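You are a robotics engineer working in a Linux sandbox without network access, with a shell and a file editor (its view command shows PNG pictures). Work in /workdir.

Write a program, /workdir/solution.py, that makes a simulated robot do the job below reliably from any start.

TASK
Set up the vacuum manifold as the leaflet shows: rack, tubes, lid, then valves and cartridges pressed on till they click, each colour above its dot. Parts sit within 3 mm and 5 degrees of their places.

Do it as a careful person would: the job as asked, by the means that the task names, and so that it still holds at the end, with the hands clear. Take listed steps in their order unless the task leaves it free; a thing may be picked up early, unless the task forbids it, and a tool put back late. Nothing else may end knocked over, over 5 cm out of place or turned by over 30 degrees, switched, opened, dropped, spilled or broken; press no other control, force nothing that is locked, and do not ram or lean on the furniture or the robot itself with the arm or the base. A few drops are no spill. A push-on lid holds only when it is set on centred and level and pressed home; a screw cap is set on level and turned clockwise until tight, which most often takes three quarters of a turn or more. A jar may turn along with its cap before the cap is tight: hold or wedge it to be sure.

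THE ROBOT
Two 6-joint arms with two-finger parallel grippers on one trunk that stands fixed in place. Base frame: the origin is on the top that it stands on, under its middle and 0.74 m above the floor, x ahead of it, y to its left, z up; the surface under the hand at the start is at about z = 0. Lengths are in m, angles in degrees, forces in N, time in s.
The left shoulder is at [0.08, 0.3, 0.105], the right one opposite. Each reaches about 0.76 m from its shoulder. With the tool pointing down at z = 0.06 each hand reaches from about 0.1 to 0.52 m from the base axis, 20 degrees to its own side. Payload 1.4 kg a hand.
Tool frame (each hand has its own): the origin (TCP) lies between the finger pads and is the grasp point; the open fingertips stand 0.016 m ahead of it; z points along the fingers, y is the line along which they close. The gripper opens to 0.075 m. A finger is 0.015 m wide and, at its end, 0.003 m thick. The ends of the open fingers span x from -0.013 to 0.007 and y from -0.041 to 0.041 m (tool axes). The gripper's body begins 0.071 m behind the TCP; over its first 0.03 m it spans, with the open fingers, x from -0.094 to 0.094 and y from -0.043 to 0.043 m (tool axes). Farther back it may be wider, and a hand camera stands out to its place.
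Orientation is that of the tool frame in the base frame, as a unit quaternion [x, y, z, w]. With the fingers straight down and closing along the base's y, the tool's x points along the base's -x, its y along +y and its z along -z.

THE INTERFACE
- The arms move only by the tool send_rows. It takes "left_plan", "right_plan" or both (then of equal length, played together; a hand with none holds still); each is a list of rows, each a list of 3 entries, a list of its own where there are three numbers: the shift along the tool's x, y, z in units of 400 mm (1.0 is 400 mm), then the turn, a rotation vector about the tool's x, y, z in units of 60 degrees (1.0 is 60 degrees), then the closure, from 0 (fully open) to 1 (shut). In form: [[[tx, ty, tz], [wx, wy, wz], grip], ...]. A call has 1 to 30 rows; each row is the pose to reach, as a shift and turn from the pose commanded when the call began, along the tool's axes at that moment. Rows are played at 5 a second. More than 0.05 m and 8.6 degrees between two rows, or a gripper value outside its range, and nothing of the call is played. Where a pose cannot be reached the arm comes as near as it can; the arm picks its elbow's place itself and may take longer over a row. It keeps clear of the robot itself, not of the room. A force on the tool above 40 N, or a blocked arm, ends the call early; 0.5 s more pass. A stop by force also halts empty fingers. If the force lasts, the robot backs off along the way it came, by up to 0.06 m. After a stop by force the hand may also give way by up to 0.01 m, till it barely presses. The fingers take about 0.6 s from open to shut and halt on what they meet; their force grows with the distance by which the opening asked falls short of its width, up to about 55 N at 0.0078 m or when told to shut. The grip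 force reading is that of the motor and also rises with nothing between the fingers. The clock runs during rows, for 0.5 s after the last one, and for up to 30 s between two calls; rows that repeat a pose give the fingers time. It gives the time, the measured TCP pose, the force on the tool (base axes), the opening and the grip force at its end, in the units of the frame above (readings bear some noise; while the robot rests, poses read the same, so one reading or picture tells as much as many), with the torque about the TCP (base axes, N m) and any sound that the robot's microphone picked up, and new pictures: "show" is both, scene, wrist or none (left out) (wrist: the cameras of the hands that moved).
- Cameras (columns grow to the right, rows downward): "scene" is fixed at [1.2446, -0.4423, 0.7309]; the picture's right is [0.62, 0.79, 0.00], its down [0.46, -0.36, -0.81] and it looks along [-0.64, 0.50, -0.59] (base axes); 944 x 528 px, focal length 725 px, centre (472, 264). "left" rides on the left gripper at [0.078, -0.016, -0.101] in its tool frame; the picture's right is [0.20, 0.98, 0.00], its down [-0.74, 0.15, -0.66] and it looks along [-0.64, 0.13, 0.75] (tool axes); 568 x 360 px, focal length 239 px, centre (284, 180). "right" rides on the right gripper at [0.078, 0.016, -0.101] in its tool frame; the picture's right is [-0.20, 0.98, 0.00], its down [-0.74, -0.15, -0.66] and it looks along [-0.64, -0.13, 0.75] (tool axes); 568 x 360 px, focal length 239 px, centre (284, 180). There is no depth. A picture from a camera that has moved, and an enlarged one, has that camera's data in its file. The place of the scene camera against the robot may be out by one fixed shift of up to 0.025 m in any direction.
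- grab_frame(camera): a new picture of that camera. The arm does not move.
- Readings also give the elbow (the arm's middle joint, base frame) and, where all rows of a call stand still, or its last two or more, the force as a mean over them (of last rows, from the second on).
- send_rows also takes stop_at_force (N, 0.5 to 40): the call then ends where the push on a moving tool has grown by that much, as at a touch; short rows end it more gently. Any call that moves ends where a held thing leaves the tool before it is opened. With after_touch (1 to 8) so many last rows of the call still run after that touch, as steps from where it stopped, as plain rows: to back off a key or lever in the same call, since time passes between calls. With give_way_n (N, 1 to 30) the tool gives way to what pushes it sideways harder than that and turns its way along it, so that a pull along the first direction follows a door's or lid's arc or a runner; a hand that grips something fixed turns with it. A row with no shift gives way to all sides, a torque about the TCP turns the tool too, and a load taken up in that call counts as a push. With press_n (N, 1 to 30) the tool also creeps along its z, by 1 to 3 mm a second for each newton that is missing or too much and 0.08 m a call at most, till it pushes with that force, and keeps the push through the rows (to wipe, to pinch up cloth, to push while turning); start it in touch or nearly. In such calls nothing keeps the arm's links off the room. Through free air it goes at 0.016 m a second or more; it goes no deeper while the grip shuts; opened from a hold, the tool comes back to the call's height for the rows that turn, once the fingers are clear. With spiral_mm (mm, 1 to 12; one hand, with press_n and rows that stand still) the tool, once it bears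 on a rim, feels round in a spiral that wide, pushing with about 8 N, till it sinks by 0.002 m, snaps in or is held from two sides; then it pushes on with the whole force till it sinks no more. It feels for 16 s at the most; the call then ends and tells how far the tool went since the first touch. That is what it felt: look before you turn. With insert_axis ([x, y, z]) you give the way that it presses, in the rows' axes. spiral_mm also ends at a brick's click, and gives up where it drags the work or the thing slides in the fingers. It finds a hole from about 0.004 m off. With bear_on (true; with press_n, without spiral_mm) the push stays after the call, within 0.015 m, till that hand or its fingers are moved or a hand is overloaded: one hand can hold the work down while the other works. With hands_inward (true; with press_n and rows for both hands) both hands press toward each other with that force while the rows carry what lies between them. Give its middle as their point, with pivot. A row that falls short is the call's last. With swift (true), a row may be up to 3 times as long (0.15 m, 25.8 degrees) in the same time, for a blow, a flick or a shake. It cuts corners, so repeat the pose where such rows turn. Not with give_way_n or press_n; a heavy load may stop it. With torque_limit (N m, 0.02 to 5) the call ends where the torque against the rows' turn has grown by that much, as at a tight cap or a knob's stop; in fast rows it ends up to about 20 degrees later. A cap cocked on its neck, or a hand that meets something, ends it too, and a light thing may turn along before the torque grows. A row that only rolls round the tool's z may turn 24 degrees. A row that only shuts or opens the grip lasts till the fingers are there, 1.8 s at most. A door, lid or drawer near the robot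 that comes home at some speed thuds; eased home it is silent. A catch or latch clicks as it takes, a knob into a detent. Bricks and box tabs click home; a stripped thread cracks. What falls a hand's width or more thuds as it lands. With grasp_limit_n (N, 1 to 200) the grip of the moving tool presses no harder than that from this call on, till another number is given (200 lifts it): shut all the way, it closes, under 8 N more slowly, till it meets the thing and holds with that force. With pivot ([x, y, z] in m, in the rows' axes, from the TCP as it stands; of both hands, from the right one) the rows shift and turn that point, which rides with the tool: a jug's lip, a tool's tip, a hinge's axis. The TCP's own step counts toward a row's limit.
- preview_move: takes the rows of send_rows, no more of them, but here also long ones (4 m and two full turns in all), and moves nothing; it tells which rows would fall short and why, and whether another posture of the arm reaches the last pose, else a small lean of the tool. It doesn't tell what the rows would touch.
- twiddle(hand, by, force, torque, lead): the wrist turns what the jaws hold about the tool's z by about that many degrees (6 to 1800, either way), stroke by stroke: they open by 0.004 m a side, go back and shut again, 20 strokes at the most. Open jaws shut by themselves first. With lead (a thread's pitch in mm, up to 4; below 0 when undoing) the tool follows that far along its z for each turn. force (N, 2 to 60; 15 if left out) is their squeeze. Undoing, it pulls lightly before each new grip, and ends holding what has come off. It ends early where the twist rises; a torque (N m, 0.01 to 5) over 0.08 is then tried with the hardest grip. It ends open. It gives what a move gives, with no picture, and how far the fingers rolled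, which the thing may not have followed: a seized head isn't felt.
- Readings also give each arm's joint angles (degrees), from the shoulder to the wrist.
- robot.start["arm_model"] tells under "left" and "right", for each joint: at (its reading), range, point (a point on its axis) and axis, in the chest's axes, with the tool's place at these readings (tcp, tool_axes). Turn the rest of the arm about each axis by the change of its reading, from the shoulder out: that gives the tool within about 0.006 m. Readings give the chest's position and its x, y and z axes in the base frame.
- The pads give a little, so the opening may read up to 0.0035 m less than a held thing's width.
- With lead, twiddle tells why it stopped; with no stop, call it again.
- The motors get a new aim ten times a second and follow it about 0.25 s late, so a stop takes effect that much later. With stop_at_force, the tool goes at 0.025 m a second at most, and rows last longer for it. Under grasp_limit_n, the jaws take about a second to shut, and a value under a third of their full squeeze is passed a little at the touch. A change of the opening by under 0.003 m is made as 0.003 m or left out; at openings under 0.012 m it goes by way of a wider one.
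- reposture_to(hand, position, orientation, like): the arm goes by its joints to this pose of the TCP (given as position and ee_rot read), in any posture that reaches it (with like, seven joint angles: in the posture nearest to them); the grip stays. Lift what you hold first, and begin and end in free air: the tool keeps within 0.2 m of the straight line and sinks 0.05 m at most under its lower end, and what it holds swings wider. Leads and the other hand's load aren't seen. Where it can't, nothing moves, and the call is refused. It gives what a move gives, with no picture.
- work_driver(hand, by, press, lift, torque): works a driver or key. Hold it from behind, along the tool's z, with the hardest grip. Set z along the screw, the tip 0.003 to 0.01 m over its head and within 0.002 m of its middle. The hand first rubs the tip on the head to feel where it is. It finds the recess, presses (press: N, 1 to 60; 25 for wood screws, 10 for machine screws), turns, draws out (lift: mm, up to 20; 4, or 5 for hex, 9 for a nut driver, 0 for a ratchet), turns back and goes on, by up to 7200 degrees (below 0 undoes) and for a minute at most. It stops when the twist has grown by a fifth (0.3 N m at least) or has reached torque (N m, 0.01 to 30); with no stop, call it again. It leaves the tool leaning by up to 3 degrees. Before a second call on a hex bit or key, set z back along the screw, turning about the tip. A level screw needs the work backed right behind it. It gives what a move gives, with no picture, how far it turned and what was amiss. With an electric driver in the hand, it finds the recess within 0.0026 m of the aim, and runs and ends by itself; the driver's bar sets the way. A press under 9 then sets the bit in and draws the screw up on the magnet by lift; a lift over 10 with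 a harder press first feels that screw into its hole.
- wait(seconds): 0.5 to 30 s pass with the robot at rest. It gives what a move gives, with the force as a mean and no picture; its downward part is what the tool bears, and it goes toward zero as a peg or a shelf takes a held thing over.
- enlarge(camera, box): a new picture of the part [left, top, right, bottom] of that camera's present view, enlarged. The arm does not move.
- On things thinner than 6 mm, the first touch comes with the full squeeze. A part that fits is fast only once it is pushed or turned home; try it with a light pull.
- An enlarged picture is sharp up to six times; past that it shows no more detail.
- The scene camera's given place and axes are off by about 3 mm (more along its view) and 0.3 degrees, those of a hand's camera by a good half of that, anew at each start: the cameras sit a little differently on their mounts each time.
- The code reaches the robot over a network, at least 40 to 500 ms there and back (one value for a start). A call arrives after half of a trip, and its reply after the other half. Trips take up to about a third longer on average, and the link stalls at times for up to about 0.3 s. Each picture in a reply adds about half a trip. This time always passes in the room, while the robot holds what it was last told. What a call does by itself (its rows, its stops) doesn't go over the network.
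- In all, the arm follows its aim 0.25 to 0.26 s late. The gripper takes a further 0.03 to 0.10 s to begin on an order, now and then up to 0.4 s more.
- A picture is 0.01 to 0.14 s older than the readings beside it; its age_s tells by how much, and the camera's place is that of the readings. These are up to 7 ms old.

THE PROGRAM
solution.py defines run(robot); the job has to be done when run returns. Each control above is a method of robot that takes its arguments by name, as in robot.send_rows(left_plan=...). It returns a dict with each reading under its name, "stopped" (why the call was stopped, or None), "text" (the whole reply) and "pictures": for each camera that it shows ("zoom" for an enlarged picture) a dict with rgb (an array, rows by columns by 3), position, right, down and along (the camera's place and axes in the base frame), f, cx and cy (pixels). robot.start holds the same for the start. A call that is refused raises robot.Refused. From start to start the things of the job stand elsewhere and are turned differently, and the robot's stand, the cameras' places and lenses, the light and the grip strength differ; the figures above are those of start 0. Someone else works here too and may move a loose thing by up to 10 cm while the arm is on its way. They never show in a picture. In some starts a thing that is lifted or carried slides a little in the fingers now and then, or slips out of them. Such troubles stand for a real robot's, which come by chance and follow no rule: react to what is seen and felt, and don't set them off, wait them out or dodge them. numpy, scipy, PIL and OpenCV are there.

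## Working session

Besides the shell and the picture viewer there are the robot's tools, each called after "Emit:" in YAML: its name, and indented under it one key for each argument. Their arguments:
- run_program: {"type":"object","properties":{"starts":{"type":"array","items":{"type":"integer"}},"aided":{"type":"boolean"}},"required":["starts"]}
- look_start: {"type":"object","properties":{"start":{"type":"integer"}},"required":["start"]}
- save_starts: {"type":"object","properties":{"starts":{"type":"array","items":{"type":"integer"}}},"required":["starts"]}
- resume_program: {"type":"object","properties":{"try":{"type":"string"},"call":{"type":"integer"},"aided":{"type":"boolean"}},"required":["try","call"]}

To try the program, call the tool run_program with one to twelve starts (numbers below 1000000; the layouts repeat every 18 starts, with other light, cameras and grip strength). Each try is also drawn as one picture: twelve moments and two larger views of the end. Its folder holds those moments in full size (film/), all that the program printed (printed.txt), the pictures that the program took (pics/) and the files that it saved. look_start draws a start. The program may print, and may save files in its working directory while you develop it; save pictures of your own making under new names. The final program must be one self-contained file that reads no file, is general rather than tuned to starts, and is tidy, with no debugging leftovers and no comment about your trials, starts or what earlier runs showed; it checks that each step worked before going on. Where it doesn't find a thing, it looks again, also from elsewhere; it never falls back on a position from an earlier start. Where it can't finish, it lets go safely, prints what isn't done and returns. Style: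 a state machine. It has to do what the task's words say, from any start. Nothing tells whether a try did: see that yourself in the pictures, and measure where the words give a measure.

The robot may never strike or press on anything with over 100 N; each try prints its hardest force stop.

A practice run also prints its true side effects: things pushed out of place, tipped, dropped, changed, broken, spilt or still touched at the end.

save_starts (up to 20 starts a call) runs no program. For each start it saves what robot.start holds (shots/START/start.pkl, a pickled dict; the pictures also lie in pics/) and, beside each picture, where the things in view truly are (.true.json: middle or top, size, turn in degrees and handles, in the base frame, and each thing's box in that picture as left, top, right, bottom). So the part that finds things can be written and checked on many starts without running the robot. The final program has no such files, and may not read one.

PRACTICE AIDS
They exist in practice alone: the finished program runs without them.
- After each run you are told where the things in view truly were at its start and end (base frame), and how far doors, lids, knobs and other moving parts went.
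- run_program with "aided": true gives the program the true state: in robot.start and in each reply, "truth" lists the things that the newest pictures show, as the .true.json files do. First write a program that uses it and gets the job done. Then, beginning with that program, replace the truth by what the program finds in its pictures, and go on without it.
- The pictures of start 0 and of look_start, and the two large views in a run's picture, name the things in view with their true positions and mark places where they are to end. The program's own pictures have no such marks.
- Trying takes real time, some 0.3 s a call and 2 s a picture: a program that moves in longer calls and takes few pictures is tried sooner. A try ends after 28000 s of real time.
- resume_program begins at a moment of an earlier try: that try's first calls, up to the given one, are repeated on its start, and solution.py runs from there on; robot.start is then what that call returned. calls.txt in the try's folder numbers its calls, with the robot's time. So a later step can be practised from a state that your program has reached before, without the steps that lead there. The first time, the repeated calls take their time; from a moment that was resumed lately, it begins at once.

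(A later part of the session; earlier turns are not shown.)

```bash
cd /workdir; cat tmp/seq.py; d=$(find . -maxdepth 3 -type d -name '034_start1083'); echo $d; ls $d/pics | tail -150 | head -110 | tr '\n' ' '; echo; tail -15 $d/printed.txt; sed -n '378,412p' $d/calls.txt | cut -c1-220; d=$(find . -maxdepth 3 -type d -name '033_start1069'); echo $d; cat $d/printed.txt | tail -30
```

```text
import glob,json,cv2,numpy as np,sys
run,s,a,n,out=sys.argv[1],int(sys.argv[2]),int(sys.argv[3]),int(sys.argv[4]),sys.argv[5]
d=f'/workdir/runs/{run}_start{s}/pics/'; num=lambda f:int(f.split('/')[-1].split('_')[0])
fs=sorted(glob.glob(d+'*zoom.png'),key=num); p0=np.array(json.load(open(d+'000_scene.json'))['position'])
pick=[f for f in fs if np.linalg.norm(json.load(open(f[:-3]+'json'))['position']-p0)<.01 and num(f)>a][:n]
ims=[cv2.putText(cv2.resize(cv2.imread(f),(360,202)),str(num(f)),(4,20),0,.7,(255,255,255),2) for f in pick]; ims+=[0*ims[0]]*(-len(ims)%5)
cv2.imwrite(out,np.vstack([np.hstack(ims[k:k+5]) for k in range(0,len(ims),5)]))
./runs/034_start1083
406_right.json 406_right.png 407_zoom.json 407_zoom.png 416_left.json 416_left.png 417_zoom.json 417_zoom.png 426_left.json 426_left.png 427_zoom.json 427_zoom.png 428_zoom.json 428_zoom.png 431_left.json 431_left.png 432_zoom.json 432_zoom.png 433_zoom.json 433_zoom.png 438_left.json 438_left.png 439_zoom.json 439_zoom.png 440_zoom.json 440_zoom.png 453_left.json 453_left.png 454_zoom.json 454_zoom.png 455_zoom.json 455_zoom.png 457_left.json 457_left.png 458_zoom.json 458_zoom.png 459_zoom.json 459_zoom.png 467_scene.json 467_scene.png 468_left.json 468_left.png 469_right.json 469_right.png 470_zoom.json 470_zoom.png 471_zoom.json 471_zoom.png 476_scene.json 476_scene.png 477_left.json 477_left.png 478_right.json 478_right.png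 479_zoom.json 479_zoom.png 480_zoom.json 480_zoom.png 483_scene.json 483_scene.png 484_left.json 484_left.png 485_right.json 485_right.png 486_zoom.json 486_zoom.png 487_zoom.json 487_zoom.png 491_left.json 491_left.png 492_zoom.json 492_zoom.png 503_left.json 503_left.png 504_zoom.json 504_zoom.png 505_zoom.json 505_zoom.png 512_left.json 512_left.png 513_zoom.json 513_zoom.png 514_zoom.json 514_zoom.png 522_left.json 522_left.png 523_zoom.json 523_zoom.png 524_zoom.json 524_zoom.png 533_scene.json 533_scene.png 534_left.json 534_left.png 535_right.json 535_right.png 536_zoom.json 536_zoom.png 537_zoom.json 537_zoom.png 546_scene.json 546_scene.png 547_left.json 547_left.png 548_right.json 548_right.png 549_zoom.json 549_zoom.png 550_zoom.json 550_zoom.png 
Setback: the left arm stopped in row 16 (left hand): the arm was blocked; the commanded pose is now the measured one
Setback: the left arm stopped in row 5 (left hand): the force on the tool passed its limit at 40 N (the readings are from after the stop); the commanded pose is now the measured one
Setback: the yellow valve doesn't sit in its place
The yellow valve can't be found.
Not in place: yellow valve, blue cartridge, green cartridge, yellow cartridge, red cartridge
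378 855.9 s send_rows
379 860.0 s send_rows
380 860.2 s grab_frame
381 860.5 s enlarge
382 860.8 s enlarge
383 865.9 s send_rows
384 869.2 s send_rows
385 869.5 s grab_frame
386 869.8 s enlarge
387 870.1 s enlarge
388 874.9 s send_rows
389 876.6 s send_rows
390 878.3 s send_rows
391 878.5 s grab_frame
392 878.8 s enlarge
393 879.1 s enlarge
394 884.8 s send_rows
395 886.5 s send_rows
396 888.2 s send_rows
397 889.9 s send_rows
398 891.6 s send_rows
399 894.5 s send_rows
400 898.6 s send_rows
401 900.3 s send_rows
402 901.3 s reposture_to
403 902.2 s send_rows
404 903.5 s send_rows
405 906.0 s send_rows
406 906.2 s grab_frame
407 906.5 s enlarge
408 906.9 s enlarge
409 914.9 s send_rows
410 915.1 s grab_frame
411 915.4 s enlarge
412 915.7 s enlarge
./runs/033_start1069
Setback: the left arm stopped in row 12 (left hand): the held thing left the tool; the commanded pose is now the measured one
Setback: the left arm stopped in row 9 (left hand): the held thing left the tool; the commanded pose is now the measured one
The manifold is set up.
```

```bash
cd /workdir/tmp; python3 - <<'E'
import glob,cv2,numpy as np
d='/workdir/runs/034_start1083/pics/'; num=lambda f:int(f.split('/')[-1].split('_')[0])
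fs=[f for f in sorted(glob.glob(d+'*.png'),key=num) if 416<=num(f)<=459]
ims=[cv2.putText(cv2.resize(cv2.imread(f),(480,290)),f.split('/')[-1],(4,20),0,.7,(0,0,255),2) for f in fs]; ims+=[0*ims[0]]*(-len(ims)%4)
cv2.imwrite('last.png',np.vstack([np.hstack(ims[k:k+4]) for k in range(0,len(ims),4)]))
E
```

```text
(no output)
```

View /workdir/tmp/last.png

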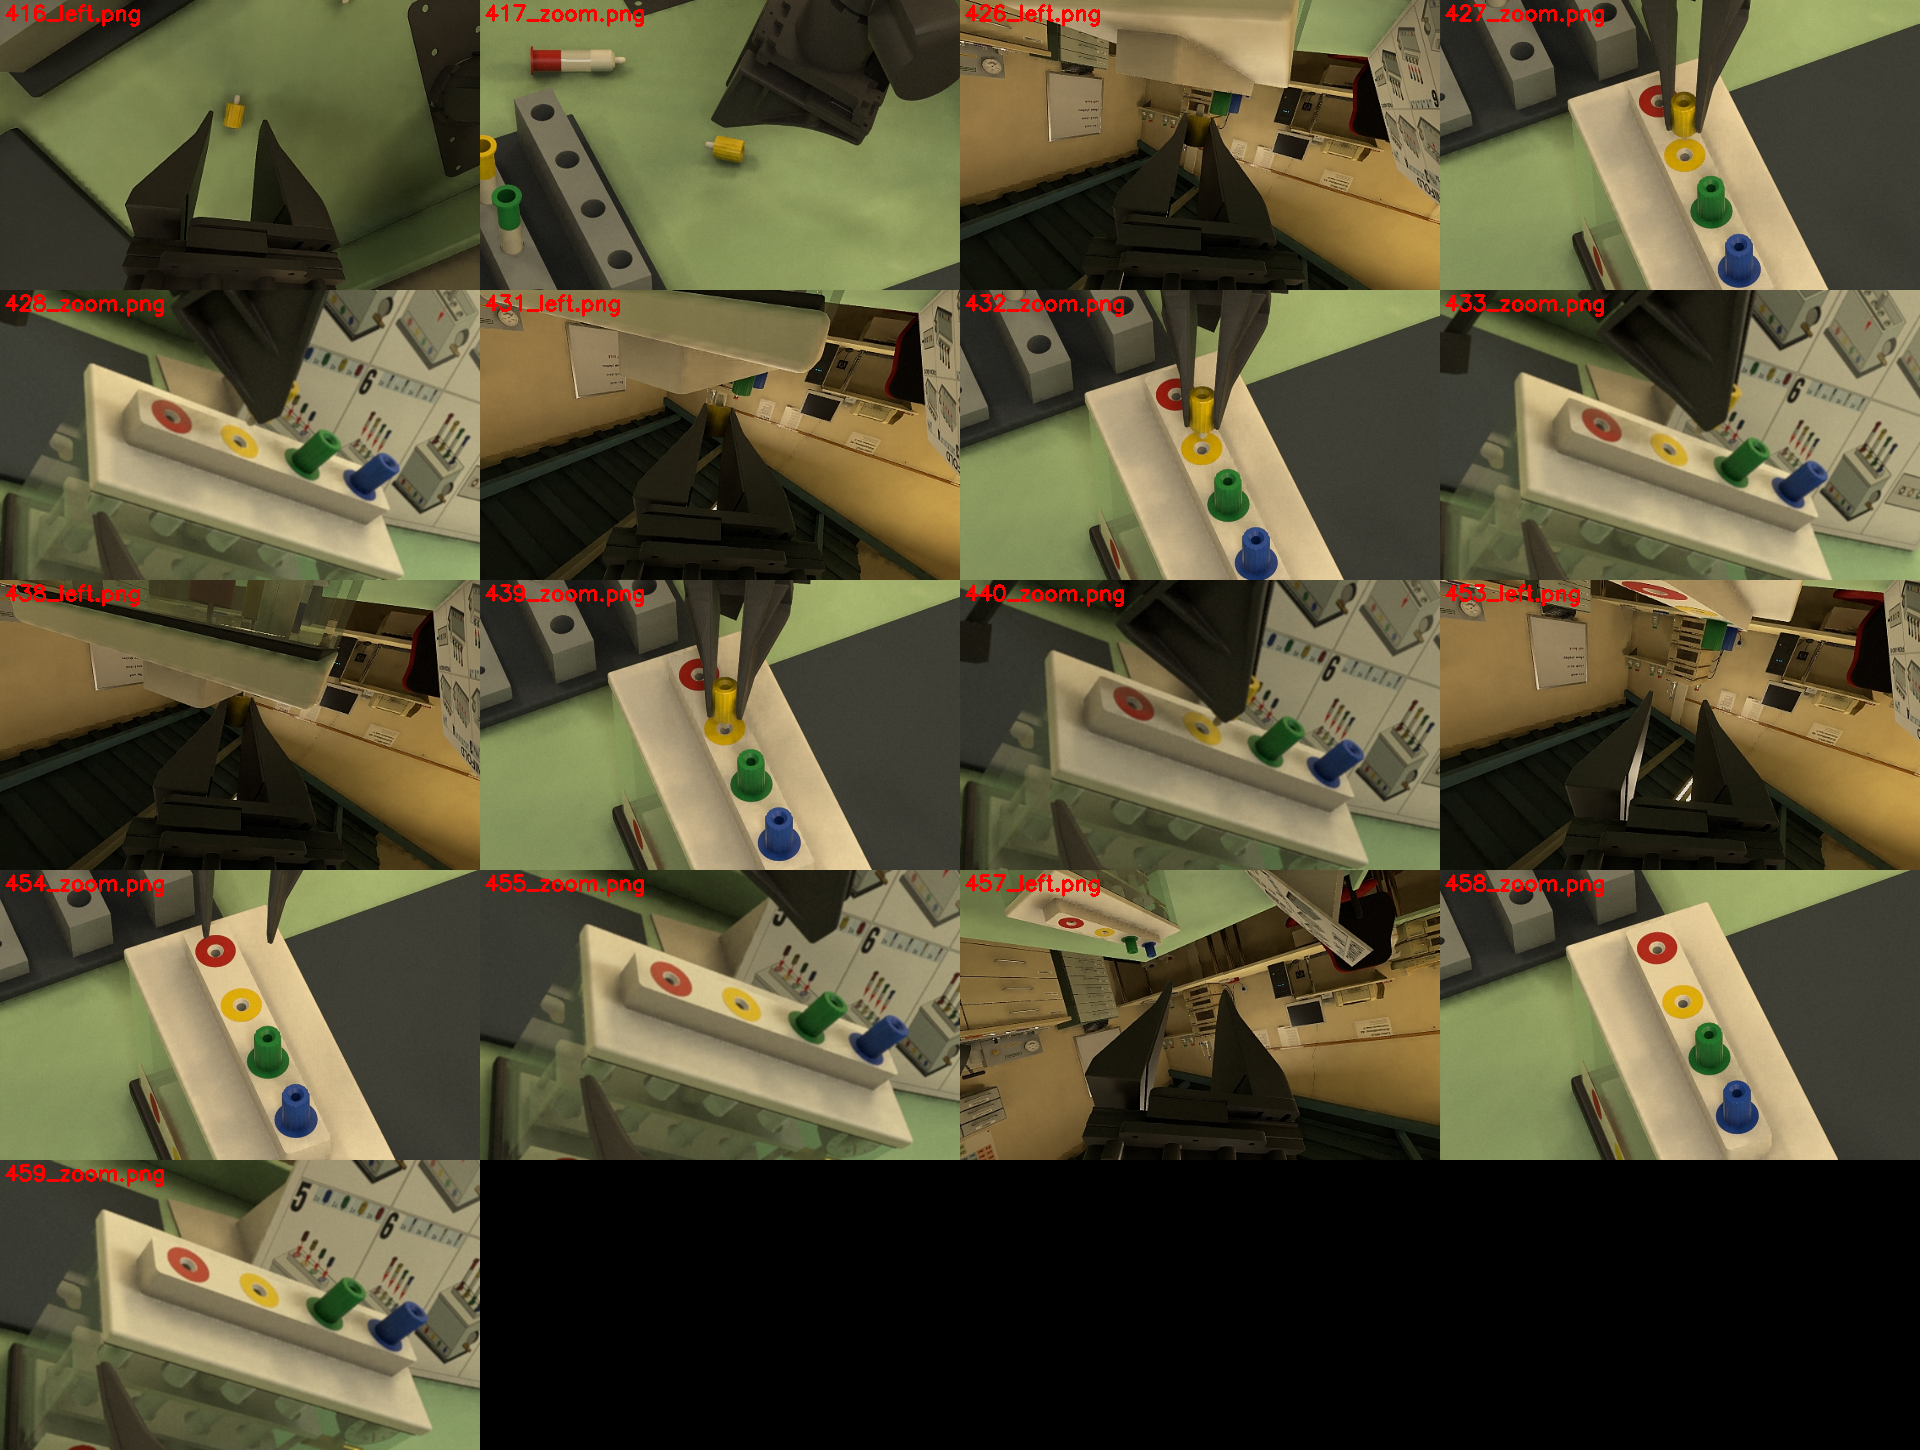

